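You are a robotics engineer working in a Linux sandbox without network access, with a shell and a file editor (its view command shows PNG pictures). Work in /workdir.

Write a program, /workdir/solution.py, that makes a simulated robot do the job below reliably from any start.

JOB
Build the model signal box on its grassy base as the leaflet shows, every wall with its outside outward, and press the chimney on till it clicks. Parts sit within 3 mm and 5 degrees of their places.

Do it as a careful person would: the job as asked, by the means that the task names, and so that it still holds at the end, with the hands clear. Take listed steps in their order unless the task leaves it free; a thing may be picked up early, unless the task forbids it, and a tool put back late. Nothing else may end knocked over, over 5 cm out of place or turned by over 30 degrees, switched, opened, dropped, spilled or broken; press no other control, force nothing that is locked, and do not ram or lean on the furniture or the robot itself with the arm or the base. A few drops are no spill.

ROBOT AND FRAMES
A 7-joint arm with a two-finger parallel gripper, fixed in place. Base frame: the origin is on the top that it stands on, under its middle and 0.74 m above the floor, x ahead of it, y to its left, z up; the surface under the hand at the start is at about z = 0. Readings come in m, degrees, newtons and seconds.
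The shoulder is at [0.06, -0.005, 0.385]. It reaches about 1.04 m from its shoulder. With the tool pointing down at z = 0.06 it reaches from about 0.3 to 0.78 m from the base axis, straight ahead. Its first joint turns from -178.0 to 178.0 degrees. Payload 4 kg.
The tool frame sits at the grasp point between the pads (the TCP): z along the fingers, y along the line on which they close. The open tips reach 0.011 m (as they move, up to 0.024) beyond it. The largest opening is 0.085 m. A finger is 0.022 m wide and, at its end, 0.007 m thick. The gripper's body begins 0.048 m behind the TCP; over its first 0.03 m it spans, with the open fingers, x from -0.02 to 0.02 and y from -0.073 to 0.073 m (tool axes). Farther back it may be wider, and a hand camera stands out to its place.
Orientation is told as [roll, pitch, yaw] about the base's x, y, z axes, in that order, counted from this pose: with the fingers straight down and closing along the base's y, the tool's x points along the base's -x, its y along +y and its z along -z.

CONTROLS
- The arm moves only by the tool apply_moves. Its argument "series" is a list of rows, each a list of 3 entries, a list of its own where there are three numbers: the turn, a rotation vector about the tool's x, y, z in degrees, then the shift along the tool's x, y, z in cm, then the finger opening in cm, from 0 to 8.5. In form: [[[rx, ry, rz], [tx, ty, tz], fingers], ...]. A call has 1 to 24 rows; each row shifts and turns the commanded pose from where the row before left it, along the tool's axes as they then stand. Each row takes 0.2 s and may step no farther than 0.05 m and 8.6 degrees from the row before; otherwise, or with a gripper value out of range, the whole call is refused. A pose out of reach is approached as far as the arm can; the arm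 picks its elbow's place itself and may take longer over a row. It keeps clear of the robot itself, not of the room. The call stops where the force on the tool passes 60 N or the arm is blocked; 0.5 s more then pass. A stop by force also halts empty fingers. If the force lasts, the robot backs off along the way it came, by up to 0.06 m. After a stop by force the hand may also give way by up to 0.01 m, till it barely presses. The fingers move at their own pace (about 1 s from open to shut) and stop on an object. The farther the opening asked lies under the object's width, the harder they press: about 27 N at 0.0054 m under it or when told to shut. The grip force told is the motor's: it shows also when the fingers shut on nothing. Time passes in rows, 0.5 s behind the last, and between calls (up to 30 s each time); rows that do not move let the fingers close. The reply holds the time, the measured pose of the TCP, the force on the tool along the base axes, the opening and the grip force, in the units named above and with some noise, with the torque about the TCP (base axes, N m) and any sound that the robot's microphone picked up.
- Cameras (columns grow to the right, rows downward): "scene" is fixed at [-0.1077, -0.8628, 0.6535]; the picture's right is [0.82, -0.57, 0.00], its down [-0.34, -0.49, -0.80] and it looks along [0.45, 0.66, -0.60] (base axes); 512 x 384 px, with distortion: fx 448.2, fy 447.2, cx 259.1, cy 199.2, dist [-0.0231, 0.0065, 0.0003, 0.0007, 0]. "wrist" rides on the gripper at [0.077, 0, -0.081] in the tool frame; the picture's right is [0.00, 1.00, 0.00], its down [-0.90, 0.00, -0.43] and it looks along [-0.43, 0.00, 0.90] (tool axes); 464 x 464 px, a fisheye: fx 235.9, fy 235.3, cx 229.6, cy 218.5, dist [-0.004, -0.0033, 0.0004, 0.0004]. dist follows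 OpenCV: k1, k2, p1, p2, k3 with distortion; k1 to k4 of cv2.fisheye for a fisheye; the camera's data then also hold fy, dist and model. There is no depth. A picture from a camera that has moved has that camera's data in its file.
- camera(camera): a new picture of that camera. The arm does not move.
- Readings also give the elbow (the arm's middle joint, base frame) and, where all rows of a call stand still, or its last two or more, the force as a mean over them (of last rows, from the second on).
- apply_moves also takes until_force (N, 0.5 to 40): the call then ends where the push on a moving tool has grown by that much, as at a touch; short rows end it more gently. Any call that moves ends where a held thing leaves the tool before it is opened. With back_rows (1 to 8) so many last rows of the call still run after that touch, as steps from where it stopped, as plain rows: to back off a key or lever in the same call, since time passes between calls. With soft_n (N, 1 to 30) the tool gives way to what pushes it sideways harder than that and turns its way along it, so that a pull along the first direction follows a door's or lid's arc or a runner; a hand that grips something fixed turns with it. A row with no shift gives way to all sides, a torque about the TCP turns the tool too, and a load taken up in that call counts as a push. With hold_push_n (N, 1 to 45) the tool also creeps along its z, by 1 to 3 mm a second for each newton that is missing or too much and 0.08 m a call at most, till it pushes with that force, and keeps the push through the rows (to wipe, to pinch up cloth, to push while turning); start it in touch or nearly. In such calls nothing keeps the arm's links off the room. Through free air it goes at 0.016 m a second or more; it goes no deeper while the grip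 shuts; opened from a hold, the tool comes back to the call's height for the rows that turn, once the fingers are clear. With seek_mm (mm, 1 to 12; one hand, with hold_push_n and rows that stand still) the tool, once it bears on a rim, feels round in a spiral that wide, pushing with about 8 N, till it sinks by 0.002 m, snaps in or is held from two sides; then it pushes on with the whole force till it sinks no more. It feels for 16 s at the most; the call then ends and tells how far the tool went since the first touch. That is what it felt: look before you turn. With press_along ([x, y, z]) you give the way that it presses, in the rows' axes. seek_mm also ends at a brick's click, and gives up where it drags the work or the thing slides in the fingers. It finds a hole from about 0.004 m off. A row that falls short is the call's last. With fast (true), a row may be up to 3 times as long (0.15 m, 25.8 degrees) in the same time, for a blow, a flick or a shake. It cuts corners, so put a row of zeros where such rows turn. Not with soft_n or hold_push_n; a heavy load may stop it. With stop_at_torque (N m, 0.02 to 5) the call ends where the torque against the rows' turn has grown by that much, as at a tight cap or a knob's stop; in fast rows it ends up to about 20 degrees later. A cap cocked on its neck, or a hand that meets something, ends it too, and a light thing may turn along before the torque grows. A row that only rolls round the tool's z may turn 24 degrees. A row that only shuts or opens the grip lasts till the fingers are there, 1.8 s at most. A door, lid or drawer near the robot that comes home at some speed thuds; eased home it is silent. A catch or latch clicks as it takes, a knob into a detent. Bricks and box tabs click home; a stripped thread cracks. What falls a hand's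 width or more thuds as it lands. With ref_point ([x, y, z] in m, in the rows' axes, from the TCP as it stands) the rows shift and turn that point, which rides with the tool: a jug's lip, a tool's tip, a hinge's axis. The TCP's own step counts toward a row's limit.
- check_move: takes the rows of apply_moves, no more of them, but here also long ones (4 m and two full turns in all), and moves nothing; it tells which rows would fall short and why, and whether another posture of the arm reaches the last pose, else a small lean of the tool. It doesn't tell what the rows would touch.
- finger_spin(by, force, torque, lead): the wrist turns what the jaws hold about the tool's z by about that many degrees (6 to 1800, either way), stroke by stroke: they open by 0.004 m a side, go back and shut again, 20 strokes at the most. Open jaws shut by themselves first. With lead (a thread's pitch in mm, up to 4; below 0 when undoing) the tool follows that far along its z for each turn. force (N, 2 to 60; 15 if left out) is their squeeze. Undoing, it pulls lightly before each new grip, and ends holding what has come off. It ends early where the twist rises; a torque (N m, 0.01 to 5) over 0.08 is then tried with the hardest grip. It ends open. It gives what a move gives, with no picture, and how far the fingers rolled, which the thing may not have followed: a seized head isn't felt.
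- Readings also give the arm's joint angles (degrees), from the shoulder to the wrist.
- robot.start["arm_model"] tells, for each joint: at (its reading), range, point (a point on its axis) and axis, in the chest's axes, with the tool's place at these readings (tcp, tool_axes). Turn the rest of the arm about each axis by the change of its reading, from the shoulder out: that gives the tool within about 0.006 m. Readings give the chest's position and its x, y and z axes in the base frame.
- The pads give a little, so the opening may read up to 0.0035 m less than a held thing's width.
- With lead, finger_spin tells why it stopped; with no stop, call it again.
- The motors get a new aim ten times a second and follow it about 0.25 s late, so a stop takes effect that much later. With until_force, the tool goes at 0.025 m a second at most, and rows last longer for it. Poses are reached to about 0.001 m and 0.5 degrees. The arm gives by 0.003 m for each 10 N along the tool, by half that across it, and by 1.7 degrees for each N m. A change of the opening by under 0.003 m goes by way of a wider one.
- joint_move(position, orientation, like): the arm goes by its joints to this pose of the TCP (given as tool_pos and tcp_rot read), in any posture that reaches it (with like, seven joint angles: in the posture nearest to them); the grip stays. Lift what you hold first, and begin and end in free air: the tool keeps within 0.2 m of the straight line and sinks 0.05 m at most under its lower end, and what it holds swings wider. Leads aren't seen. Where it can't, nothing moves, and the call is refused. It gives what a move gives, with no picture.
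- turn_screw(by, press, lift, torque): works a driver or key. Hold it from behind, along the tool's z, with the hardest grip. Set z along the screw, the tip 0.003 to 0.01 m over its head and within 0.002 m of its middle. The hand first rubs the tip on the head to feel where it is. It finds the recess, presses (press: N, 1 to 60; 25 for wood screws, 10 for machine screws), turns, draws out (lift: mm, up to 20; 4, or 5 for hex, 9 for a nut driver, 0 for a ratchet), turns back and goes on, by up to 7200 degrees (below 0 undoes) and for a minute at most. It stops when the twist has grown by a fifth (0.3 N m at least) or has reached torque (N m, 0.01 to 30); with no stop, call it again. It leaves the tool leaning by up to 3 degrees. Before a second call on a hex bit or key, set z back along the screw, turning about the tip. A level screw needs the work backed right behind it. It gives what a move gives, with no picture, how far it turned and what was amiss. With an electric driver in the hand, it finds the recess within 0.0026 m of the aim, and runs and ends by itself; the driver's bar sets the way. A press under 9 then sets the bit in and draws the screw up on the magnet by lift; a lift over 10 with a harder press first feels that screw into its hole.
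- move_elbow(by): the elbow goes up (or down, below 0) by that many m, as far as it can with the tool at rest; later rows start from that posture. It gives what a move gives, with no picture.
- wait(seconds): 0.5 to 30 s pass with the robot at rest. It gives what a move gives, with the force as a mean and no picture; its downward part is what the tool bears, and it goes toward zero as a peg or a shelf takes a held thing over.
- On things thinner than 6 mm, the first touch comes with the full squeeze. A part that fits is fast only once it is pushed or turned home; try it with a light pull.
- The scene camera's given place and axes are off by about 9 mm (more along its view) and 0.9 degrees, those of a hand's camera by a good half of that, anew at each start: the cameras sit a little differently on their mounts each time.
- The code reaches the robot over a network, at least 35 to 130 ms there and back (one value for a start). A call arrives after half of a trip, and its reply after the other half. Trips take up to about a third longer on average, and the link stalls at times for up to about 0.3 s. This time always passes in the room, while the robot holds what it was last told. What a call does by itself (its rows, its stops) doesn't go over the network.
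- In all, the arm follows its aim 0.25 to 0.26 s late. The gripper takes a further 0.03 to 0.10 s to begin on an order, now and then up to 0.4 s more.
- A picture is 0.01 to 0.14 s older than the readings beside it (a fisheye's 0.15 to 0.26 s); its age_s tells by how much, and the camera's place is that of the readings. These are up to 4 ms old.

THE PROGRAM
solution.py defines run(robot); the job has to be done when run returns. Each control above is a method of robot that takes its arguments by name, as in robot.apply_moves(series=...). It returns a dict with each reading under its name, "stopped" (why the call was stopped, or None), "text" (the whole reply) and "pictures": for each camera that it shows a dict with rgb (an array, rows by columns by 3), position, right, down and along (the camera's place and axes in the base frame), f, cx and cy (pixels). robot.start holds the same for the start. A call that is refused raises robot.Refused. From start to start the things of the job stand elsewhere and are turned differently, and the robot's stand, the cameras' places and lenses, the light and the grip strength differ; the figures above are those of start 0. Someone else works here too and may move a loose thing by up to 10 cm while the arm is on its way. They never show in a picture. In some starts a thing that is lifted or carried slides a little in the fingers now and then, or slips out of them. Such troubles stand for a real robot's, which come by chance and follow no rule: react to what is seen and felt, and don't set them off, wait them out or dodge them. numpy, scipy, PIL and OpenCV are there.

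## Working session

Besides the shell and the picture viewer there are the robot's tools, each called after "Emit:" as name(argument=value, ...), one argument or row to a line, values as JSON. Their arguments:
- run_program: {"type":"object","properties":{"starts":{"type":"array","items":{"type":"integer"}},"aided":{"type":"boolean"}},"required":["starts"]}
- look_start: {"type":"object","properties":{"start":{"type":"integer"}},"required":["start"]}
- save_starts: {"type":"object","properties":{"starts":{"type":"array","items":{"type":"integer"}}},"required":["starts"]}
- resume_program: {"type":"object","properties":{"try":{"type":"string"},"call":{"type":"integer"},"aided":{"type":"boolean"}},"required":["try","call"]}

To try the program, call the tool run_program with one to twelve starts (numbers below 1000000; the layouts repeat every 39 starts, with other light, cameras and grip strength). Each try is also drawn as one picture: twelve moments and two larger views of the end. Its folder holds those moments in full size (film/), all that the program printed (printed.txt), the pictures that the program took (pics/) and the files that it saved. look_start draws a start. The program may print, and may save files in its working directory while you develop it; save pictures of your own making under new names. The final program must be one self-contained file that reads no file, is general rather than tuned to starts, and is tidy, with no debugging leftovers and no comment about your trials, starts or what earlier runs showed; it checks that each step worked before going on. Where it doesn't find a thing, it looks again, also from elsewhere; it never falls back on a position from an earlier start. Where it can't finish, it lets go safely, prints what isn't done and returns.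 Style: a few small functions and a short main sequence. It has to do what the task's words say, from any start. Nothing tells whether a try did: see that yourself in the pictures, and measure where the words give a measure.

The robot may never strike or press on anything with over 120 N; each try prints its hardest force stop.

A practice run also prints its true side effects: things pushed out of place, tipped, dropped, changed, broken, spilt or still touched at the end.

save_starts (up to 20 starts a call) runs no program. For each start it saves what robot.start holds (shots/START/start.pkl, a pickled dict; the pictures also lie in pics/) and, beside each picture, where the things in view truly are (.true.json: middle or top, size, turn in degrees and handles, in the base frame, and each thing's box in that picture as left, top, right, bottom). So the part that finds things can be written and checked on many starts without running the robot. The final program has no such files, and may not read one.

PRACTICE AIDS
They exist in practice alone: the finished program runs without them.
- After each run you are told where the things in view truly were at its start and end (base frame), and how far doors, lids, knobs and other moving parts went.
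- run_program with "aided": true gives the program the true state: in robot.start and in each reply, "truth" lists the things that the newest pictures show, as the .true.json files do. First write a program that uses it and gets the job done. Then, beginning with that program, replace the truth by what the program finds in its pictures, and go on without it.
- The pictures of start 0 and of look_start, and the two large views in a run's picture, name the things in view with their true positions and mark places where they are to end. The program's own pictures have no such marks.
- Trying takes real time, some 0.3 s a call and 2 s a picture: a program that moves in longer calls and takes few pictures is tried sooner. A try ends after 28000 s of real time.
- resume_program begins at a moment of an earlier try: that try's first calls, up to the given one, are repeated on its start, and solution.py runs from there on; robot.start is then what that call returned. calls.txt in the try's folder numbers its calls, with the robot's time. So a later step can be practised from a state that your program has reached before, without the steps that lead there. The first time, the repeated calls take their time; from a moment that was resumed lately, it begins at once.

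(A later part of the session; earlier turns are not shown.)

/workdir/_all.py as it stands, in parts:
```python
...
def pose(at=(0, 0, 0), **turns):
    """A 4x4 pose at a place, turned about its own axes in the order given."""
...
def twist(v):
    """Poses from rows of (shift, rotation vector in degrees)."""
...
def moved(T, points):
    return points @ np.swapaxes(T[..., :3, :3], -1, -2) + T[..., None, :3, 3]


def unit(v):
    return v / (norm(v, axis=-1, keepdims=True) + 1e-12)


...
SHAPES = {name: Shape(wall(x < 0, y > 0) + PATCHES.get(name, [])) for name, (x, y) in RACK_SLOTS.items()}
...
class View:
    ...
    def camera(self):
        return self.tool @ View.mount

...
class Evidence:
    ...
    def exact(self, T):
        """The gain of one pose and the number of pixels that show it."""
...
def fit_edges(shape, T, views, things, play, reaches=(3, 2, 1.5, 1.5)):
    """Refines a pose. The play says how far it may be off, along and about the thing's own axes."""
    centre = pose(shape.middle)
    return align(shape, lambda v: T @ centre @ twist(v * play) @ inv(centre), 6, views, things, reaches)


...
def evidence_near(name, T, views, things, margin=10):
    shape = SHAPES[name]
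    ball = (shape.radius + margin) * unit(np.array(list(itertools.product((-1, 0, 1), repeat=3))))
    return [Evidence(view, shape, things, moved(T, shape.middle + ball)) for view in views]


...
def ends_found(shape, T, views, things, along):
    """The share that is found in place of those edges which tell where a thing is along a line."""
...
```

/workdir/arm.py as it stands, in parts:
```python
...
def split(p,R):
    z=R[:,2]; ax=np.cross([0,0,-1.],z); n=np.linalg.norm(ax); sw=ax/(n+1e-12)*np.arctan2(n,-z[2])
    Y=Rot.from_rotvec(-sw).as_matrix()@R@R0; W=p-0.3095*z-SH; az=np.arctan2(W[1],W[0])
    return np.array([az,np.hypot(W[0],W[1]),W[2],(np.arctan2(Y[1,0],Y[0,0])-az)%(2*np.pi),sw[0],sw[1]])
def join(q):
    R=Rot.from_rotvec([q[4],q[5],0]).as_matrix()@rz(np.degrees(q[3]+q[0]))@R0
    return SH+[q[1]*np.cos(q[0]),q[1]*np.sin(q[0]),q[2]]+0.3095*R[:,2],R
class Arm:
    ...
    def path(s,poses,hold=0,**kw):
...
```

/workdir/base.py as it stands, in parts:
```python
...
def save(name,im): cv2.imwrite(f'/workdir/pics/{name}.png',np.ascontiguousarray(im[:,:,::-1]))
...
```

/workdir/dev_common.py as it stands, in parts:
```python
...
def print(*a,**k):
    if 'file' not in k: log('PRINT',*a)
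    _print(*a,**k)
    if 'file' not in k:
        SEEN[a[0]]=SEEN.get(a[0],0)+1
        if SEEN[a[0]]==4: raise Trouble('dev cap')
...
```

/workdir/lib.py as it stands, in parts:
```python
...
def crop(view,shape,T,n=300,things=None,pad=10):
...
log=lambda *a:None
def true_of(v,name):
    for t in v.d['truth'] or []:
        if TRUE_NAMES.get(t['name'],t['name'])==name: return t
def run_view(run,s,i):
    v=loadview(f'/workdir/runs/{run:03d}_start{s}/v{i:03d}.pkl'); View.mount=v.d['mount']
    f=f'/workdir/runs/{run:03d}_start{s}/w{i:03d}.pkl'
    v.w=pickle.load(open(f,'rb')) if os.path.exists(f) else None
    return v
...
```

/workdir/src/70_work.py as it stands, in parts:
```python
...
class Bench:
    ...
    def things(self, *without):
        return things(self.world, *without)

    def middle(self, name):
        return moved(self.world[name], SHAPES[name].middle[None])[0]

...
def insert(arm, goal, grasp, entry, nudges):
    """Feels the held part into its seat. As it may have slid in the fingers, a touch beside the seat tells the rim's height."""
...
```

Emit:
run_program(
  starts=[1,3,8,10,17,20,21,24,31,34,35,36],
  aided=true,
)

```text
start 1: the program ran to its end; ended at 1197 s after 738 calls; force stops 0; side effects: none; picture: runs/024_start1/film.png
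truly, at the start (base frame, m): grassy kit base middle [0.301, 0.074, 0.04], turned -88.0 degrees; windowed long brick wall middle [0.305, 0.421, 0.034], turned -87.0 degrees; plain long brick wall middle [0.357, 0.423, 0.034], turned -87.0 degrees; plain short brick wall middle [0.312, 0.285, 0.034], turned -87.0 degrees; brick door wall middle [0.364, 0.287, 0.034], turned -87.0 degrees; long glazed wall middle [0.201, 0.416, 0.031], turned -87.0 degrees; long boarded wall middle [0.253, 0.418, 0.031], turned -87.0 degrees; boarded door wall middle [0.208, 0.28, 0.031], turned -87.0 degrees; short glazed wall middle [0.26, 0.282, 0.031], turned -87.0 degrees; locking frame middle [0.407, -0.201, 0.019], turned -164.0 degrees; cabin floor middle [0.252, -0.17, 0.041], turned -90.0 degrees; lever frame middle [0.176, -0.373, 0.017], turned -87.0 degrees; round stove middle [0.382, -0.319, 0.024], turned -112.0 degrees; slate roof middle [0.07, -0.233, 0.024], turned 90.0 degrees; brick staircase middle [0.141, -0.104, 0.037], turned -38.0 degrees; brick chimney middle [0.413, -0.005, 0.018], turned 102.0 degrees
truly, at the end (base frame, m): grassy kit base middle [0.301, 0.074, 0.04], turned -88.0 degrees; windowed long brick wall middle [0.26, 0.036, 0.046], turned -88.0 degrees; plain long brick wall middle [0.344, 0.04, 0.046], turned 92.0 degrees; brick door wall middle [0.305, -0.027, 0.046], turned 2.0 degrees; long glazed wall middle [0.26, 0.037, 0.105], turned -88.0 degrees; short glazed wall middle [0.304, -0.027, 0.105], turned 2.0 degrees; cabin floor middle [0.302, 0.038, 0.102], turned -88.0 degrees; slate roof middle [0.301, 0.038, 0.148], turned -88.0 degrees; brick staircase middle [0.309, 0.147, 0.05], turned -88.0 degrees; brick chimney middle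 [0.335, -0.003, 0.167], turned 2.0 degrees; signal box leaflet middle [0.57, 0.08, 0.133], turned -90.0 degrees; fittings board middle [0.3, -0.215, 0.007], turned -90.0 degrees
windowed wall: it is not where it was
windowed wall: it is not where it was
chimney: the roof is not as it was
roof: the floor is not as it was

start 3: the program ran to its end; ended at 1083 s after 691 calls; force stops 0; side effects: none; picture: runs/024_start3/film.png
truly, at the start (base frame, m): grassy kit base middle [0.342, -0.124, 0.04], turned -87.0 degrees; windowed long brick wall middle [0.31, 0.238, 0.034], turned -90.0 degrees; plain long brick wall middle [0.362, 0.239, 0.034], turned -90.0 degrees; plain short brick wall middle [0.31, 0.102, 0.034], turned -90.0 degrees; brick door wall middle [0.362, 0.103, 0.034], turned -90.0 degrees; long glazed wall middle [0.206, 0.238, 0.031], turned -90.0 degrees; long boarded wall middle [0.258, 0.238, 0.031], turned -90.0 degrees; boarded door wall middle [0.206, 0.102, 0.031], turned -90.0 degrees; short glazed wall middle [0.258, 0.102, 0.031], turned -90.0 degrees; locking frame middle [0.219, -0.528, 0.019], turned 153.0 degrees; cabin floor middle [0.385, -0.58, 0.032], turned -102.0 degrees; lever frame middle [0.078, -0.429, 0.014], turned -133.0 degrees; round stove middle [0.209, -0.621, 0.018], turned 107.0 degrees; slate roof middle [0.393, -0.375, 0.03], turned -90.0 degrees; brick staircase middle [0.181, -0.234, 0.031], turned 95.0 degrees; brick chimney middle [0.099, -0.298, 0.018], turned 137.0 degrees
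truly, at the end (base frame, m): grassy kit base middle [0.342, -0.124, 0.04], turned -87.0 degrees; windowed long brick wall middle [0.252, -0.16, 0.013], turned -87.0 degrees; brick door wall middle [0.348, -0.225, 0.046], turned 3.0 degrees; long glazed wall middle [0.302, -0.162, 0.105], turned -87.0 degrees; short glazed wall middle [0.347, -0.225, 0.105], turned 3.0 degrees; cabin floor middle [0.344, -0.16, 0.102], turned -87.0 degrees; slate roof middle [0.346, -0.16, 0.148], turned -87.0 degrees; brick chimney middle [0.38, -0.2, 0.167], turned -177.0 degrees; signal box leaflet middle [0.57, -0.12, 0.133], turned -90.0 degrees; fittings board middle [0.3, -0.415, 0.007], turned -90.0 degrees

start 8: the program ran to its end; ended at 989 s after 642 calls; force stops 0; side effects: none; picture: runs/024_start8/film.png
truly, at the start (base frame, m): grassy kit base middle [0.334, -0.078, 0.04], turned -96.0 degrees; windowed long brick wall middle [0.311, 0.286, 0.034], turned -90.0 degrees; plain long brick wall middle [0.363, 0.286, 0.034], turned -90.0 degrees; plain short brick wall middle [0.311, 0.15, 0.034], turned -90.0 degrees; brick door wall middle [0.363, 0.15, 0.034], turned -90.0 degrees; long glazed wall middle [0.207, 0.286, 0.031], turned -90.0 degrees; long boarded wall middle [0.259, 0.286, 0.031], turned -90.0 degrees; boarded door wall middle [0.207, 0.15, 0.031], turned -90.0 degrees; short glazed wall middle [0.259, 0.15, 0.031], turned -90.0 degrees; locking frame middle [0.494, -0.32, 0.013], turned -63.0 degrees; cabin floor middle [0.204, -0.499, 0.034], turned 90.0 degrees; lever frame middle [0.165, -0.292, 0.02], turned -58.0 degrees; round stove middle [0.324, -0.475, 0.024], turned -40.0 degrees; slate roof middle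 [0.393, -0.325, 0.03], turned -90.0 degrees; brick staircase middle [0.072, -0.24, 0.031], turned 26.0 degrees; brick chimney middle [0.101, -0.411, 0.018], turned 16.0 degrees
truly, at the end (base frame, m): grassy kit base middle [0.334, -0.078, 0.04], turned -96.0 degrees; windowed long brick wall middle [0.288, -0.109, 0.046], turned -96.0 degrees; plain long brick wall middle [0.372, -0.117, 0.046], turned 84.0 degrees; brick door wall middle [0.323, -0.179, 0.046], turned -6.0 degrees; long glazed wall middle [0.289, -0.109, 0.105], turned -96.0 degrees; short glazed wall middle [0.324, -0.179, 0.105], turned -6.0 degrees; cabin floor middle [0.331, -0.114, 0.102], turned -96.0 degrees; slate roof middle [0.331, -0.114, 0.148], turned -95.0 degrees; brick staircase middle [0.354, -0.003, 0.049], turned -96.0 degrees; brick chimney middle [0.359, -0.159, 0.167], turned 84.0 degrees; signal box leaflet middle [0.56, 0.004, 0.133], turned -90.0 degrees; fittings board middle [0.3, -0.365, 0.007], turned -90.0 degrees
windowed wall: it is not where it was

start 10: the program ran to its end; ended at 1257 s after 858 calls; force stops 0; side effects: none; picture: runs/024_start10/film.png
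truly, at the start (base frame, m): grassy kit base middle [0.324, -0.209, 0.04], turned -95.0 degrees; windowed long brick wall middle [0.311, 0.136, 0.034], turned -90.0 degrees; plain long brick wall middle [0.363, 0.136, 0.034], turned -90.0 degrees; plain short brick wall middle [0.311, 0.0, 0.034], turned -90.0 degrees; brick door wall middle [0.363, 0.0, 0.034], turned -90.0 degrees; long glazed wall middle [0.207, 0.136, 0.031], turned -90.0 degrees; long boarded wall middle [0.259, 0.136, 0.031], turned -90.0 degrees; boarded door wall middle [0.207, 0.0, 0.031], turned -90.0 degrees; short glazed wall middle [0.259, 0.0, 0.031], turned -90.0 degrees; locking frame middle [0.146, -0.444, 0.019], turned 139.0 degrees; cabin floor middle [0.252, -0.47, 0.041], turned -90.0 degrees; lever frame middle [0.246, -0.707, 0.014], turned -157.0 degrees; round stove middle [0.358, -0.64, 0.024], turned -148.0 degrees; slate roof middle [0.393, -0.475, 0.03], turned -90.0 degrees; brick staircase middle [0.091, -0.558, 0.031], turned -145.0 degrees; brick chimney middle [0.269, -0.572, 0.024], turned 83.0 degrees
truly, at the end (base frame, m): grassy kit base middle [0.324, -0.209, 0.04], turned -95.0 degrees; windowed long brick wall middle [0.279, -0.241, 0.046], turned -95.0 degrees; plain long brick wall middle [0.362, -0.248, 0.046], turned 85.0 degrees; brick door wall middle [0.315, -0.309, 0.046], turned -5.0 degrees; long glazed wall middle [0.279, -0.242, 0.105], turned -95.0 degrees; short glazed wall middle [0.316, -0.31, 0.105], turned -5.0 degrees; cabin floor middle [0.321, -0.245, 0.102], turned -95.0 degrees; slate roof middle [0.321, -0.245, 0.148], turned -95.0 degrees; brick staircase middle [0.342, -0.133, 0.049], turned -95.0 degrees; brick chimney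 middle [0.349, -0.29, 0.167], turned 174.0 degrees; signal box leaflet middle [0.57, -0.22, 0.133], turned -90.0 degrees; fittings board middle [0.3, -0.515, 0.007], turned -90.0 degrees
brick door wall: it does not go in
windowed wall: it does not go in
windowed wall: it is not where it was
windowed wall: it is not where it was

start 17: the program ran to its end; ended at 792 s after 520 calls; force stops 0; side effects: none; picture: runs/024_start17/film.png
truly, at the start (base frame, m): grassy kit base middle [0.295, 0.08, 0.04], turned -90.0 degrees; windowed long brick wall middle [0.311, 0.436, 0.034], turned -90.0 degrees; plain long brick wall middle [0.363, 0.436, 0.034], turned -90.0 degrees; plain short brick wall middle [0.311, 0.3, 0.034], turned -90.0 degrees; brick door wall middle [0.363, 0.3, 0.034], turned -90.0 degrees; long glazed wall middle [0.207, 0.436, 0.031], turned -90.0 degrees; long boarded wall middle [0.259, 0.436, 0.031], turned -90.0 degrees; boarded door wall middle [0.207, 0.3, 0.031], turned -90.0 degrees; short glazed wall middle [0.259, 0.3, 0.031], turned -90.0 degrees; locking frame middle [0.164, -0.227, 0.019], turned 47.0 degrees; cabin floor middle [0.306, -0.175, 0.04], turned -34.0 degrees; lever frame middle [0.137, -0.097, 0.019], turned 30.0 degrees; round stove middle [0.423, -0.078, 0.018], turned -70.0 degrees; slate roof middle [0.534, -0.293, 0.024], turned 89.0 degrees; brick staircase middle [0.413, 0.006, 0.031], turned 85.0 degrees; brick chimney middle [0.359, -0.41, 0.018], turned -140.0 degrees
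truly, at the end (base frame, m): grassy kit base middle [0.295, 0.08, 0.04], turned -90.0 degrees; windowed long brick wall middle [0.253, 0.045, 0.046], turned -90.0 degrees; plain short brick wall middle [0.295, 0.109, 0.046], turned 180.0 degrees; brick door wall middle [0.295, -0.021, 0.046], turned 0.0 degrees; long glazed wall middle [0.207, 0.436, 0.031], turned -90.0 degrees; long boarded wall middle [0.259, 0.436, 0.031], turned -90.0 degrees; boarded door wall middle [0.207, 0.3, 0.031], turned -90.0 degrees; short glazed wall middle [0.259, 0.3, 0.031], turned -90.0 degrees; cabin floor middle [0.296, 0.043, 0.102], turned -90.0 degrees; lever frame middle [0.137, -0.097, 0.019], turned 30.0 degrees; round stove middle [0.314, 0.005, 0.098], turned -73.0 degrees; slate roof middle [0.534, -0.293, 0.024], turned 89.0 degrees; brick staircase middle [0.307, 0.157, 0.049], turned -90.0 degrees; fittings board middle [0.288, -0.226, 0.007], turned -94.0 degrees; signal box leaflet middle [0.57, 0.08, 0.133], turned -90.0 degrees
windowed wall: it is not where it was
windowed wall: it is not where it was
windowed wall: it is not where it was
lever frame: there is no way to take it
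lever frame: there is no way to take it
lever frame: there is no way to take it
lever frame: there is no way to take it
Stopped: dev cap
Not in place: lever frame, boarded door wall, long boarded wall, short glazed wall, long glazed wall, roof, chimney

start 20: the program ran to its end; ended at 1185 s after 815 calls; force stops 0; side effects: none; picture: runs/024_start20/film.png
truly, at the start (base frame, m): grassy kit base middle [0.287, -0.067, 0.04], turned -79.0 degrees; windowed long brick wall middle [0.261, 0.286, 0.034], turned -90.0 degrees; plain long brick wall middle [0.313, 0.286, 0.034], turned -90.0 degrees; plain short brick wall middle [0.261, 0.15, 0.034], turned -90.0 degrees; brick door wall middle [0.313, 0.15, 0.034], turned -90.0 degrees; long glazed wall middle [0.157, 0.286, 0.031], turned -90.0 degrees; long boarded wall middle [0.209, 0.286, 0.031], turned -90.0 degrees; boarded door wall middle [0.157, 0.15, 0.031], turned -90.0 degrees; short glazed wall middle [0.209, 0.15, 0.031], turned -90.0 degrees; locking frame middle [0.049, -0.442, 0.013], turned 25.0 degrees; cabin floor middle [0.014, -0.309, 0.028], turned 102.0 degrees; lever frame middle [0.368, -0.34, 0.02], turned -133.0 degrees; round stove middle [0.283, -0.559, 0.018], turned 96.0 degrees; slate roof middle [0.408, -0.457, 0.03], turned -6.0 degrees; brick staircase middle [0.187, -0.325, 0.037], turned -141.0 degrees; brick chimney middle [0.117, -0.336, 0.024], turned -153.0 degrees
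truly, at the end (base frame, m): grassy kit base middle [0.287, -0.067, 0.04], turned -79.0 degrees; windowed long brick wall middle [0.252, -0.11, 0.046], turned -79.0 degrees; brick door wall middle [0.305, -0.166, 0.046], turned 11.0 degrees; long glazed wall middle [0.253, -0.111, 0.105], turned -79.0 degrees; short glazed wall middle [0.306, -0.166, 0.105], turned 11.0 degrees; cabin floor middle [0.294, -0.103, 0.102], turned -79.0 degrees; lever frame middle [0.273, -0.099, 0.094], turned -79.0 degrees; slate roof middle [0.294, -0.103, 0.148], turned -79.0 degrees; brick staircase middle [0.284, 0.01, 0.049], turned -79.0 degrees; brick chimney middle [0.333, -0.139, 0.167], turned -169.0 degrees; signal box leaflet middle [0.52, -0.07, 0.133], turned -90.0 degrees; fittings board middle [0.25, -0.365, 0.007], turned -90.0 degrees
windowed wall: it does not go in
windowed wall: it is not where it was
windowed wall: there is no clear way

start 21: the program ran to its end; ended at 1519 s after 1060 calls; force stops 0; side effects: none; picture: runs/024_start21/film.png
truly, at the start (base frame, m): grassy kit base middle [0.276, -0.125, 0.04], turned 92.0 degrees; windowed long brick wall middle [0.311, 0.236, 0.034], turned -90.0 degrees; plain long brick wall middle [0.363, 0.236, 0.034], turned -90.0 degrees; plain short brick wall middle [0.311, 0.1, 0.034], turned -90.0 degrees; brick door wall middle [0.363, 0.1, 0.034], turned -90.0 degrees; long glazed wall middle [0.207, 0.236, 0.031], turned -90.0 degrees; long boarded wall middle [0.259, 0.236, 0.031], turned -90.0 degrees; boarded door wall middle [0.207, 0.1, 0.031], turned -90.0 degrees; short glazed wall middle [0.259, 0.1, 0.031], turned -90.0 degrees; locking frame middle [0.075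, -0.467, 0.013], turned -97.0 degrees; cabin floor middle [0.252, -0.37, 0.041], turned -90.0 degrees; lever frame middle [0.497, -0.396, 0.014], turned -97.0 degrees; round stove middle [0.407, -0.646, 0.018], turned -165.0 degrees; slate roof middle [0.393, -0.375, 0.03], turned -90.0 degrees; brick staircase middle [0.21, -0.581, 0.031], turned 159.0 degrees; brick chimney middle [0.467, -0.507, 0.018], turned 145.0 degrees
truly, at the end (base frame, m): grassy kit base middle [0.276, -0.125, 0.04], turned 92.0 degrees; plain long brick wall middle [0.233, -0.091, 0.046], turned -88.0 degrees; plain short brick wall middle [0.278, -0.154, 0.046], turned 2.0 degrees; long boarded wall middle [0.233, -0.091, 0.105], turned -88.0 degrees; boarded door wall middle [0.278, -0.155, 0.105], turned 2.0 degrees; cabin floor middle [0.276, -0.09, 0.102], turned 92.0 degrees; slate roof middle [0.276, -0.089, 0.148], turned 92.0 degrees; brick staircase middle [0.268, -0.203, 0.049], turned 92.0 degrees; brick chimney middle [0.243, -0.048, 0.167], turned -88.0 degrees; slotted wall board middle [0.286, 0.18, 0.008], turned -90.0 degrees; signal box leaflet middle [0.57, -0.12, 0.133], turned -90.0 degrees
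brick door wall: it is not where it was
windowed wall: it does not go in
windowed wall: it does not go in
windowed wall: it is not where it was
windowed wall: it is not where it was
windowed wall: the arm was stopped on its way
roof: it has slipped

start 24: the program ran to its end; ended at 1618 s after 1049 calls; force stops 0; side effects: none; picture: runs/024_start24/film.png
truly, at the start (base frame, m): grassy kit base middle [0.329, -0.119, 0.04], turned 85.0 degrees; windowed long brick wall middle [0.311, 0.236, 0.034], turned -90.0 degrees; plain long brick wall middle [0.363, 0.236, 0.034], turned -90.0 degrees; plain short brick wall middle [0.311, 0.1, 0.034], turned -90.0 degrees; brick door wall middle [0.363, 0.1, 0.034], turned -90.0 degrees; long glazed wall middle [0.207, 0.236, 0.031], turned -90.0 degrees; long boarded wall middle [0.259, 0.236, 0.031], turned -90.0 degrees; boarded door wall middle [0.207, 0.1, 0.031], turned -90.0 degrees; short glazed wall middle [0.259, 0.1, 0.031], turned -90.0 degrees; locking frame middle [0.123, -0.452, 0.017], turned -170.0 degrees; cabin floor middle [0.252, -0.37, 0.041], turned -90.0 degrees; lever frame middle [0.474, -0.621, 0.014], turned 85.0 degrees; round stove middle [0.474, -0.516, 0.008], turned 90.0 degrees; slate roof middle [0.381, -0.391, 0.03], turned 87.0 degrees; brick staircase middle [0.024, -0.567, 0.031], turned 29.0 degrees; brick chimney middle [0.59, -0.431, 0.018], turned -19.0 degrees
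truly, at the end (base frame, m): grassy kit base middle [0.329, -0.119, 0.04], turned 85.0 degrees; plain long brick wall middle [0.29, -0.079, 0.046], turned -96.0 degrees; plain short brick wall middle [0.326, -0.148, 0.046], turned -5.0 degrees; long boarded wall middle [0.289, -0.079, 0.105], turned -96.0 degrees; boarded door wall middle [0.325, -0.148, 0.105], turned -6.0 degrees; cabin floor middle [0.332, -0.084, 0.102], turned 84.0 degrees; slate roof middle [0.332, -0.083, 0.148], turned 84.0 degrees; brick staircase middle [0.31, -0.194, 0.049], turned 85.0 degrees; brick chimney middle [0.304, -0.038, 0.167], turned 84.0 degrees; signal box leaflet middle [0.57, -0.12, 0.133], turned -90.0 degrees; slotted wall board middle [0.286, 0.18, 0.008], turned -90.0 degrees
windowed wall: it is not where it was
windowed wall: the fingers met something
windowed wall: it is not where it was
windowed wall: it is not where it was
windowed wall: there is nothing under it
windowed wall: it does not go in

start 31: the program ran to its end; ended at 1091 s after 714 calls; force stops 0; side effects: none; picture: runs/024_start31/film.png
truly, at the start (base frame, m): grassy kit base middle [0.296, 0.091, 0.04], turned 19.0 degrees; windowed long brick wall middle [0.311, 0.436, 0.034], turned -90.0 degrees; plain long brick wall middle [0.363, 0.436, 0.034], turned -90.0 degrees; plain short brick wall middle [0.311, 0.3, 0.034], turned -90.0 degrees; brick door wall middle [0.363, 0.3, 0.034], turned -90.0 degrees; long boarded wall middle [0.259, 0.436, 0.031], turned -90.0 degrees; boarded door wall middle [0.207, 0.3, 0.031], turned -90.0 degrees; short glazed wall middle [0.259, 0.3, 0.031], turned -90.0 degrees; locking frame middle [0.264, -0.372, 0.009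], turned -16.0 degrees; cabin floor middle [0.252, -0.17, 0.041], turned -90.0 degrees; lever frame middle [0.469, -0.321, 0.018], turned 24.0 degrees; round stove middle [0.497, -0.195, 0.018], turned -29.0 degrees; slate roof middle [0.393, -0.175, 0.03], turned -90.0 degrees; brick staircase middle [0.139, -0.27, 0.037], turned 2.0 degrees; brick chimney middle [0.151, -0.219, 0.024], turned 89.0 degrees; signal box leaflet middle [0.57, 0.08, 0.133], turned -90.0 degrees
truly, at the end (base frame, m): grassy kit base middle [0.296, 0.091, 0.04], turned 19.0 degrees; windowed long brick wall middle [0.343, 0.063, 0.046], turned 19.0 degrees; plain short brick wall middle [0.268, 0.081, 0.046], turned -71.0 degrees; brick door wall middle [0.391, 0.124, 0.046], turned 109.0 degrees; long glazed wall middle [0.345, 0.064, 0.105], turned 19.0 degrees; boarded door wall middle [0.269, 0.082, 0.105], turned -71.0 degrees; cabin floor middle [0.331, 0.103, 0.102], turned 19.0 degrees; slate roof middle [0.33, 0.103, 0.148], turned 19.0 degrees; brick staircase middle [0.22, 0.076, 0.049], turned 19.0 degrees; brick chimney middle [0.359, 0.147, 0.167], turned -161.0 degrees; signal box leaflet middle [0.57, 0.08, 0.133], turned -90.0 degrees; slotted wall board middle [0.285, 0.38, 0.008], turned -90.0 degrees
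windowed wall: it is not where it was
windowed wall: it is not where it was

start 34: the program ran to its end; ended at 349 s after 146 calls; force stops 0; side effects: none; picture: runs/024_start34/film.png
truly, at the start (base frame, m): grassy kit base middle [0.295, -0.18, 0.04], turned -92.0 degrees; windowed long brick wall middle [0.311, 0.186, 0.034], turned -90.0 degrees; plain long brick wall middle [0.363, 0.186, 0.034], turned -90.0 degrees; plain short brick wall middle [0.311, 0.05, 0.034], turned -90.0 degrees; brick door wall middle [0.363, 0.05, 0.034], turned -90.0 degrees; long glazed wall middle [0.207, 0.186, 0.031], turned -90.0 degrees; long boarded wall middle [0.259, 0.186, 0.031], turned -90.0 degrees; boarded door wall middle [0.207, 0.05, 0.031], turned -90.0 degrees; short glazed wall middle [0.259, 0.05, 0.031], turned -90.0 degrees; locking frame middle [0.269, -0.616, 0.009], turned 8.0 degrees; cabin floor middle [0.252, -0.42, 0.041], turned -90.0 degrees; lever frame middle [0.066, -0.45, 0.014], turned -2.0 degrees; round stove middle [0.17, -0.517, 0.024], turned 107.0 degrees; slate roof middle [0.41, -0.467, 0.03], turned -171.0 degrees; brick staircase middle [0.068, -0.286, 0.031], turned -9.0 degrees; brick chimney middle [0.422, -0.233, 0.018], turned -78.0 degrees
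truly, at the end (base frame, m): grassy kit base middle [0.295, -0.18, 0.04], turned -92.0 degrees; windowed long brick wall middle [0.311, 0.186, 0.034], turned -90.0 degrees; plain long brick wall middle [0.363, 0.186, 0.034], turned -90.0 degrees; plain short brick wall middle [0.311, 0.05, 0.034], turned -90.0 degrees; brick door wall middle [0.363, 0.05, 0.034], turned -90.0 degrees; long glazed wall middle [0.207, 0.186, 0.031], turned -90.0 degrees; long boarded wall middle [0.259, 0.186, 0.031], turned -90.0 degrees; boarded door wall middle [0.207, 0.05, 0.031], turned -90.0 degrees; short glazed wall middle [0.259, 0.05, 0.031], turned -90.0 degrees; locking frame middle [0.269, -0.616, 0.009], turned 8.0 degrees; cabin floor middle [0.252, -0.42, 0.041], turned -90.0 degrees; lever frame middle [0.066, -0.45, 0.014], turned -2.0 degrees; round stove middle [0.17, -0.517, 0.024], turned 107.0 degrees; slate roof middle [0.41, -0.467, 0.03], turned -171.0 degrees; brick staircase middle [0.309, -0.104, 0.049], turned -92.0 degrees; brick chimney middle [0.422, -0.233, 0.018], turned -78.0 degrees
locking frame: there is no way to take it
locking frame: there is no way to take it
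locking frame: there is no way to take it
locking frame: there is no way to take it
Stopped: dev cap
Not in place: locking frame, plain short wall, plain long wall, brick door wall, windowed wall, floor, stove, lever frame, boarded door wall, long boarded wall, short glazed wall, long glazed wall, roof, chimney

start 35: the program ran to its end; ended at 2707 s after 1944 calls; force stops 0; side effects: none; picture: runs/024_start35/film.png
truly, at the start (base frame, m): grassy kit base middle [0.295, -0.17, 0.04], turned -90.0 degrees; windowed long brick wall middle [0.311, 0.186, 0.034], turned -90.0 degrees; plain long brick wall middle [0.363, 0.186, 0.034], turned -90.0 degrees; plain short brick wall middle [0.311, 0.05, 0.034], turned -90.0 degrees; brick door wall middle [0.363, 0.05, 0.034], turned -90.0 degrees; long glazed wall middle [0.207, 0.186, 0.031], turned -90.0 degrees; long boarded wall middle [0.259, 0.186, 0.031], turned -90.0 degrees; boarded door wall middle [0.207, 0.05, 0.031], turned -90.0 degrees; short glazed wall middle [0.259, 0.05, 0.031], turned -90.0 degrees; locking frame middle [0.135, -0.377, 0.018], turned -136.0 degrees; cabin floor middle [0.08, -0.542, 0.031], turned 114.0 degrees; lever frame middle [0.364, -0.58, 0.02], turned 15.0 degrees; round stove middle [0.483, -0.525, 0.018], turned 91.0 degrees; slate roof middle [0.393, -0.425, 0.03], turned -90.0 degrees; brick staircase middle [0.274, -0.666, 0.031], turned 169.0 degrees; brick chimney middle [0.433, -0.256, 0.018], turned 55.0 degrees
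truly, at the end (base frame, m): grassy kit base middle [0.224, -0.177, 0.04], turned -97.0 degrees; windowed long brick wall middle [0.178, -0.208, 0.046], turned -97.0 degrees; brick door wall middle [0.213, -0.277, 0.046], turned -7.0 degrees; long glazed wall middle [0.205, 0.186, 0.031], turned -90.0 degrees; long boarded wall middle [0.257, 0.186, 0.031], turned -90.0 degrees; boarded door wall middle [0.205, 0.05, 0.031], turned -90.0 degrees; short glazed wall middle [0.257, 0.05, 0.031], turned -90.0 degrees; cabin floor middle [0.218, -0.207, 0.107], turned -97.0 degrees; lever frame middle [0.364, -0.58, 0.02], turned 15.0 degrees; round stove middle [0.483, -0.525, 0.018], turned 91.0 degrees; slate roof middle [0.393, -0.425, 0.03], turned -90.0 degrees; brick staircase middle [0.246, -0.101, 0.049], turned -97.0 degrees; brick chimney middle [0.433, -0.256, 0.018], turned 55.0 degrees; fittings board middle [0.3, -0.465, 0.007], turned -90.0 degrees; signal box leaflet middle [0.57, -0.17, 0.133], turned -90.0 degrees; slotted wall board middle [0.283, 0.13, 0.008], turned -90.0 degrees
staircase: the hand cannot take it there
staircase: it has slipped
staircase: there is no clear way
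staircase: there is no clear way
locking frame: it does not go in
plain short wall: it is not where it was
plain short wall: it is not where it was
plain long wall: it does not go in
plain long wall: it does not go in
plain long wall: it does not go in
windowed wall: it does not go in
floor: it has slipped
floor: it does not go in
floor: it does not go in
floor: it does not go in
floor: it does not go in
Stopped: dev cap
Not in place: floor, stove, lever frame, boarded door wall, long boarded wall, short glazed wall, long glazed wall, roof, chimney

start 36: the program ran to its end; ended at 1120 s after 734 calls; force stops 0; side effects: none; picture: runs/024_start36/film.png
truly, at the start (base frame, m): grassy kit base middle [0.295, -0.07, 0.04], turned -90.0 degrees; windowed long brick wall middle [0.297, 0.278, 0.034], turned -85.0 degrees; plain long brick wall middle [0.349, 0.283, 0.034], turned -85.0 degrees; plain short brick wall middle [0.31, 0.142, 0.034], turned -85.0 degrees; brick door wall middle [0.362, 0.147, 0.034], turned -85.0 degrees; long glazed wall middle [0.194, 0.268, 0.031], turned -85.0 degrees; long boarded wall middle [0.245, 0.273, 0.031], turned -85.0 degrees; boarded door wall middle [0.207, 0.132, 0.031], turned -85.0 degrees; short glazed wall middle [0.258, 0.137, 0.031], turned -85.0 degrees; locking frame middle [0.372, -0.338, 0.019], turned -98.0 degrees; cabin floor middle [0.252, -0.32, 0.041], turned -90.0 degrees; lever frame middle [0.078, -0.364, 0.014], turned -149.0 degrees; round stove middle [0.439, -0.154, 0.018], turned -20.0 degrees; slate roof middle [0.498, -0.398, 0.028], turned -150.0 degrees; brick staircase middle [0.395, -0.218, 0.035], turned -87.0 degrees; brick chimney middle [0.086, -0.232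, 0.018], turned 127.0 degrees
truly, at the end (base frame, m): grassy kit base middle [0.295, -0.07, 0.04], turned -90.0 degrees; windowed long brick wall middle [0.253, -0.106, 0.046], turned -90.0 degrees; brick door wall middle [0.295, -0.171, 0.046], turned 0.0 degrees; long glazed wall middle [0.193, 0.268, 0.031], turned -85.0 degrees; long boarded wall middle [0.245, 0.273, 0.031], turned -85.0 degrees; boarded door wall middle [0.168, 0.065, 0.007], turned -108.0 degrees; short glazed wall middle [0.263, 0.138, 0.03], turned -85.0 degrees; cabin floor middle [0.295, -0.106, 0.102], turned -90.0 degrees; lever frame middle [0.275, -0.098, 0.094], turned -91.0 degrees; round stove middle [0.312, -0.144, 0.098], turned -23.0 degrees; slate roof middle [0.498, -0.398, 0.028], turned -150.0 degrees; brick staircase middle [0.307, 0.007, 0.049], turned -90.0 degrees; brick chimney middle [0.086, -0.232, 0.018], turned 127.0 degrees; slotted wall board middle [0.276, 0.22, 0.008], turned -85.0 degrees; signal box leaflet middle [0.57, -0.07, 0.133], turned -90.0 degrees
windowed wall: it has slipped
windowed wall: it is not where it was
windowed wall: it is not where it was
windowed wall: it is not where it was
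windowed wall: the fingers met something
windowed wall: it has slipped
boarded door wall: it has slipped
boarded door wall: there is no way to take it
boarded door wall: there is no way to take it
boarded door wall: there is no way to take it
boarded door wall: there is no way to take it
Stopped: dev cap
Not in place: boarded door wall, long boarded wall, short glazed wall, long glazed wall, roof, chimney
```

```bash
cd /workdir
cat > wall_err.py <<'E'
from lib import *
run=int(sys.argv[1]); name=sys.argv[2]
for s in map(int,sys.argv[3:]):
    out=[]
    for m in re.finditer(r'v(\d+)\] settle_wall (.*?) -> S\(c(\S+) e(\S+) \[(.*?)\]',open(f'runs/{run:03d}_start{s}/log.txt').read()):
        i,n=int(m[1]),m[2]
        if name not in n: continue
        v=run_view(run,s,i); T=twist(np.array(m[5].split(),float)); t=true_of(v,n); c=moved(T,SHAPES[n].middle[None])[0]
        if t: e=(c-np.array(t['centre'])*1000)@T[:3,:3]; out.append(f'v{i} x{e[0]:.1f} y{e[1]:.1f} e{m[4]} cos{-T[:3,1]@unit(v.camera[:3,3]-c):.1f}')
    print(s,' | '.join(out[:6]))
E
python wall_err.py 24 windowed 1 3 8 10 17 20 21 24 31 36
```

```text
1 v30 x13.1 y-0.0 e0.60 cos0.6 | v31 x0.4 y0.0 e0.79 cos0.0 | v39 x0.2 y-0.2 e0.69 cos0.6 | v40 x-12.7 y-0.2 e0.63 cos-0.0 | v48 x0.2 y-0.3 e0.68 cos0.6 | v49 x0.2 y-0.0 e0.71 cos0.0
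3 v30 x14.1 y-0.6 e0.70 cos0.5 | v31 x14.3 y-0.3 e0.57 cos0.0 | v35 x3.4 y-2.9 e0.34 cos0.7
8 v30 x-13.2 y-0.1 e0.68 cos0.5 | v31 x-25.6 y-2.0 e0.49 cos-0.1 | v39 x0.1 y-0.8 e0.70 cos0.8 | v40 x0.1 y-0.6 e0.66 cos0.0
10 v35 x12.8 y-0.4 e0.68 cos0.6 | v36 x8.2 y0.6 e0.71 cos-0.0 | v40 x-0.1 y-0.4 e0.66 cos0.6 | v41 x14.5 y-0.7 e0.58 cos0.0 | v49 x-13.3 y-1.1 e0.67 cos0.6 | v50 x-2.3 y-2.8 e0.54 cos-0.1
17 v31 x14.4 y-0.5 e0.67 cos0.6 | v32 x-0.2 y-0.3 e0.69 cos-0.0 | v40 x14.4 y-0.7 e0.65 cos0.7 | v41 x-0.1 y-0.3 e0.68 cos0.0 | v49 x14.3 y-0.3 e0.66 cos0.5 | v50 x1.3 y0.0 e0.60 cos-0.0
20 v32 x14.3 y-0.7 e0.65 cos0.7 | v33 x14.5 y-0.4 e0.64 cos0.0 | v37 x12.7 y-0.8 e0.48 cos0.9 | v38 x-0.3 y-0.8 e0.55 cos-0.0 | v47 x-0.3 y-0.7 e0.61 cos0.6 | v48 x-0.3 y-0.7 e0.66 cos0.0
21 v39 x14.5 y-0.8 e0.71 cos0.7 | v40 x14.6 y-0.6 e0.67 cos0.1 | v44 x19.6 y-2.7 e0.61 cos0.4 | v45 x13.0 y-0.2 e0.62 cos0.0 | v49 x13.7 y-2.0 e0.61 cos0.4 | v50 x-0.4 y-1.6 e0.65 cos0.1
24 v32 x1.4 y-4.9 e0.66 cos0.4 | v33 x14.3 y-0.2 e0.56 cos0.1 | v41 x-11.7 y-6.9 e0.59 cos0.4 | v50 x-0.5 y0.3 e0.61 cos0.7 | v51 x14.5 y0.8 e0.40 cos-0.0 | v59 x6.2 y-5.6 e0.62 cos0.4
31 v32 x14.8 y-0.3 e0.60 cos0.7 | v33 x1.7 y0.9 e0.71 cos-0.0 | v41 x12.9 y-0.8 e0.75 cos0.8 | v42 x-0.1 y0.1 e0.77 cos-0.0 | v50 x-0.1 y-0.4 e0.78 cos0.6 | v51 x-0.2 y-0.1 e0.75 cos0.0
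36 v30 x14.0 y-0.7 e0.69 cos0.6 | v31 x14.2 y-0.4 e0.65 cos0.0 | v39 x12.3 y-0.9 e0.67 cos0.6 | v40 x-0.6 y-0.4 e0.74 cos-0.0 | v48 x8.2 y-5.9 e0.62 cos0.5 | v49 x-2.9 y-5.0 e0.56 cos0.1
```

```bash
cd /workdir && cat > /tmp/t.py <<'E'
import sys; sys.path.insert(0,'/workdir')
from lib import *
n='windowed wall'; S=SHAPES[n]; ims=[]
for s,i in (1,30),(3,30),(17,31),(24,32):
    v=run_view(24,s,i); W=v.d['world']; T=W[n]; t=true_of(v,n); O=things(W,n)
    T=pose(np.array(t['centre'])*1000-moved(T,S.middle[None])[0])@T
    T=fit_edges(S,T,[v],O,np.array([.3,.7,.3,1,.1,.5]))[0]; ev=evidence_near(n,T,[v],O,20)[0]
    xs=np.arange(-15,16,1.5)
    print(s,'ends',[round(100*ends_found(S,T@pose((x,0,0)),[v],O,T[:3,0])) for x in xs])
    g=[ev.exact(T@pose((x,0,0)))[0] for x in xs]; print('  gain',[round(100*a/max(g)) for a in g])
    ims.append(crop(v,S,T,680)[170:510])
save('a',np.vstack([np.hstack(ims[:2]),np.hstack(ims[2:])]))
E
python /tmp/t.py
```

```text
1 ends [41, 21, 17, 18, 31, 30, 29, 16, 18, 30, 73, 42, 39, 21, 34, 30, 42, 23, 6, 22, 41]
  gain [33, 38, 44, 52, 59, 67, 74, 82, 89, 96, 100, 96, 89, 82, 75, 67, 60, 53, 46, 39, 35]
3 ends [43, 42, 31, 21, 30, 22, 46, 24, 23, 26, 60, 49, 44, 23, 25, 32, 37, 28, 20, 16, 39]
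  gain [30, 35, 43, 50, 58, 66, 74, 82, 89, 96, 100, 95, 88, 81, 74, 66, 59, 52, 45, 39, 35]
17 ends [45, 50, 13, 32, 30, 36, 35, 41, 22, 33, 70, 42, 32, 20, 31, 44, 41, 27, 5, 25, 28]
  gain [29, 33, 41, 49, 56, 64, 72, 80, 88, 96, 100, 95, 88, 80, 73, 65, 57, 50, 42, 35, 31]
24 ends [42, 35, 13, 12, 42, 15, 39, 26, 24, 36, 56, 33, 26, 25, 31, 11, 24, 14, 24, 6, 40]
  gain [29, 35, 43, 51, 59, 67, 75, 83, 90, 97, 100, 95, 88, 81, 73, 66, 58, 51, 44, 38, 33]
```

```bash
cd /workdir && wc -l src/*.py
```

```text
  132 src/10_geom.py
  135 src/20_models.py
   56 src/30_view.py
  126 src/32_colour.py
   70 src/35_edges.py
  172 src/37_find.py
  193 src/50_arm.py
  192 src/60_plan.py
  401 src/70_work.py
 1477 total
```

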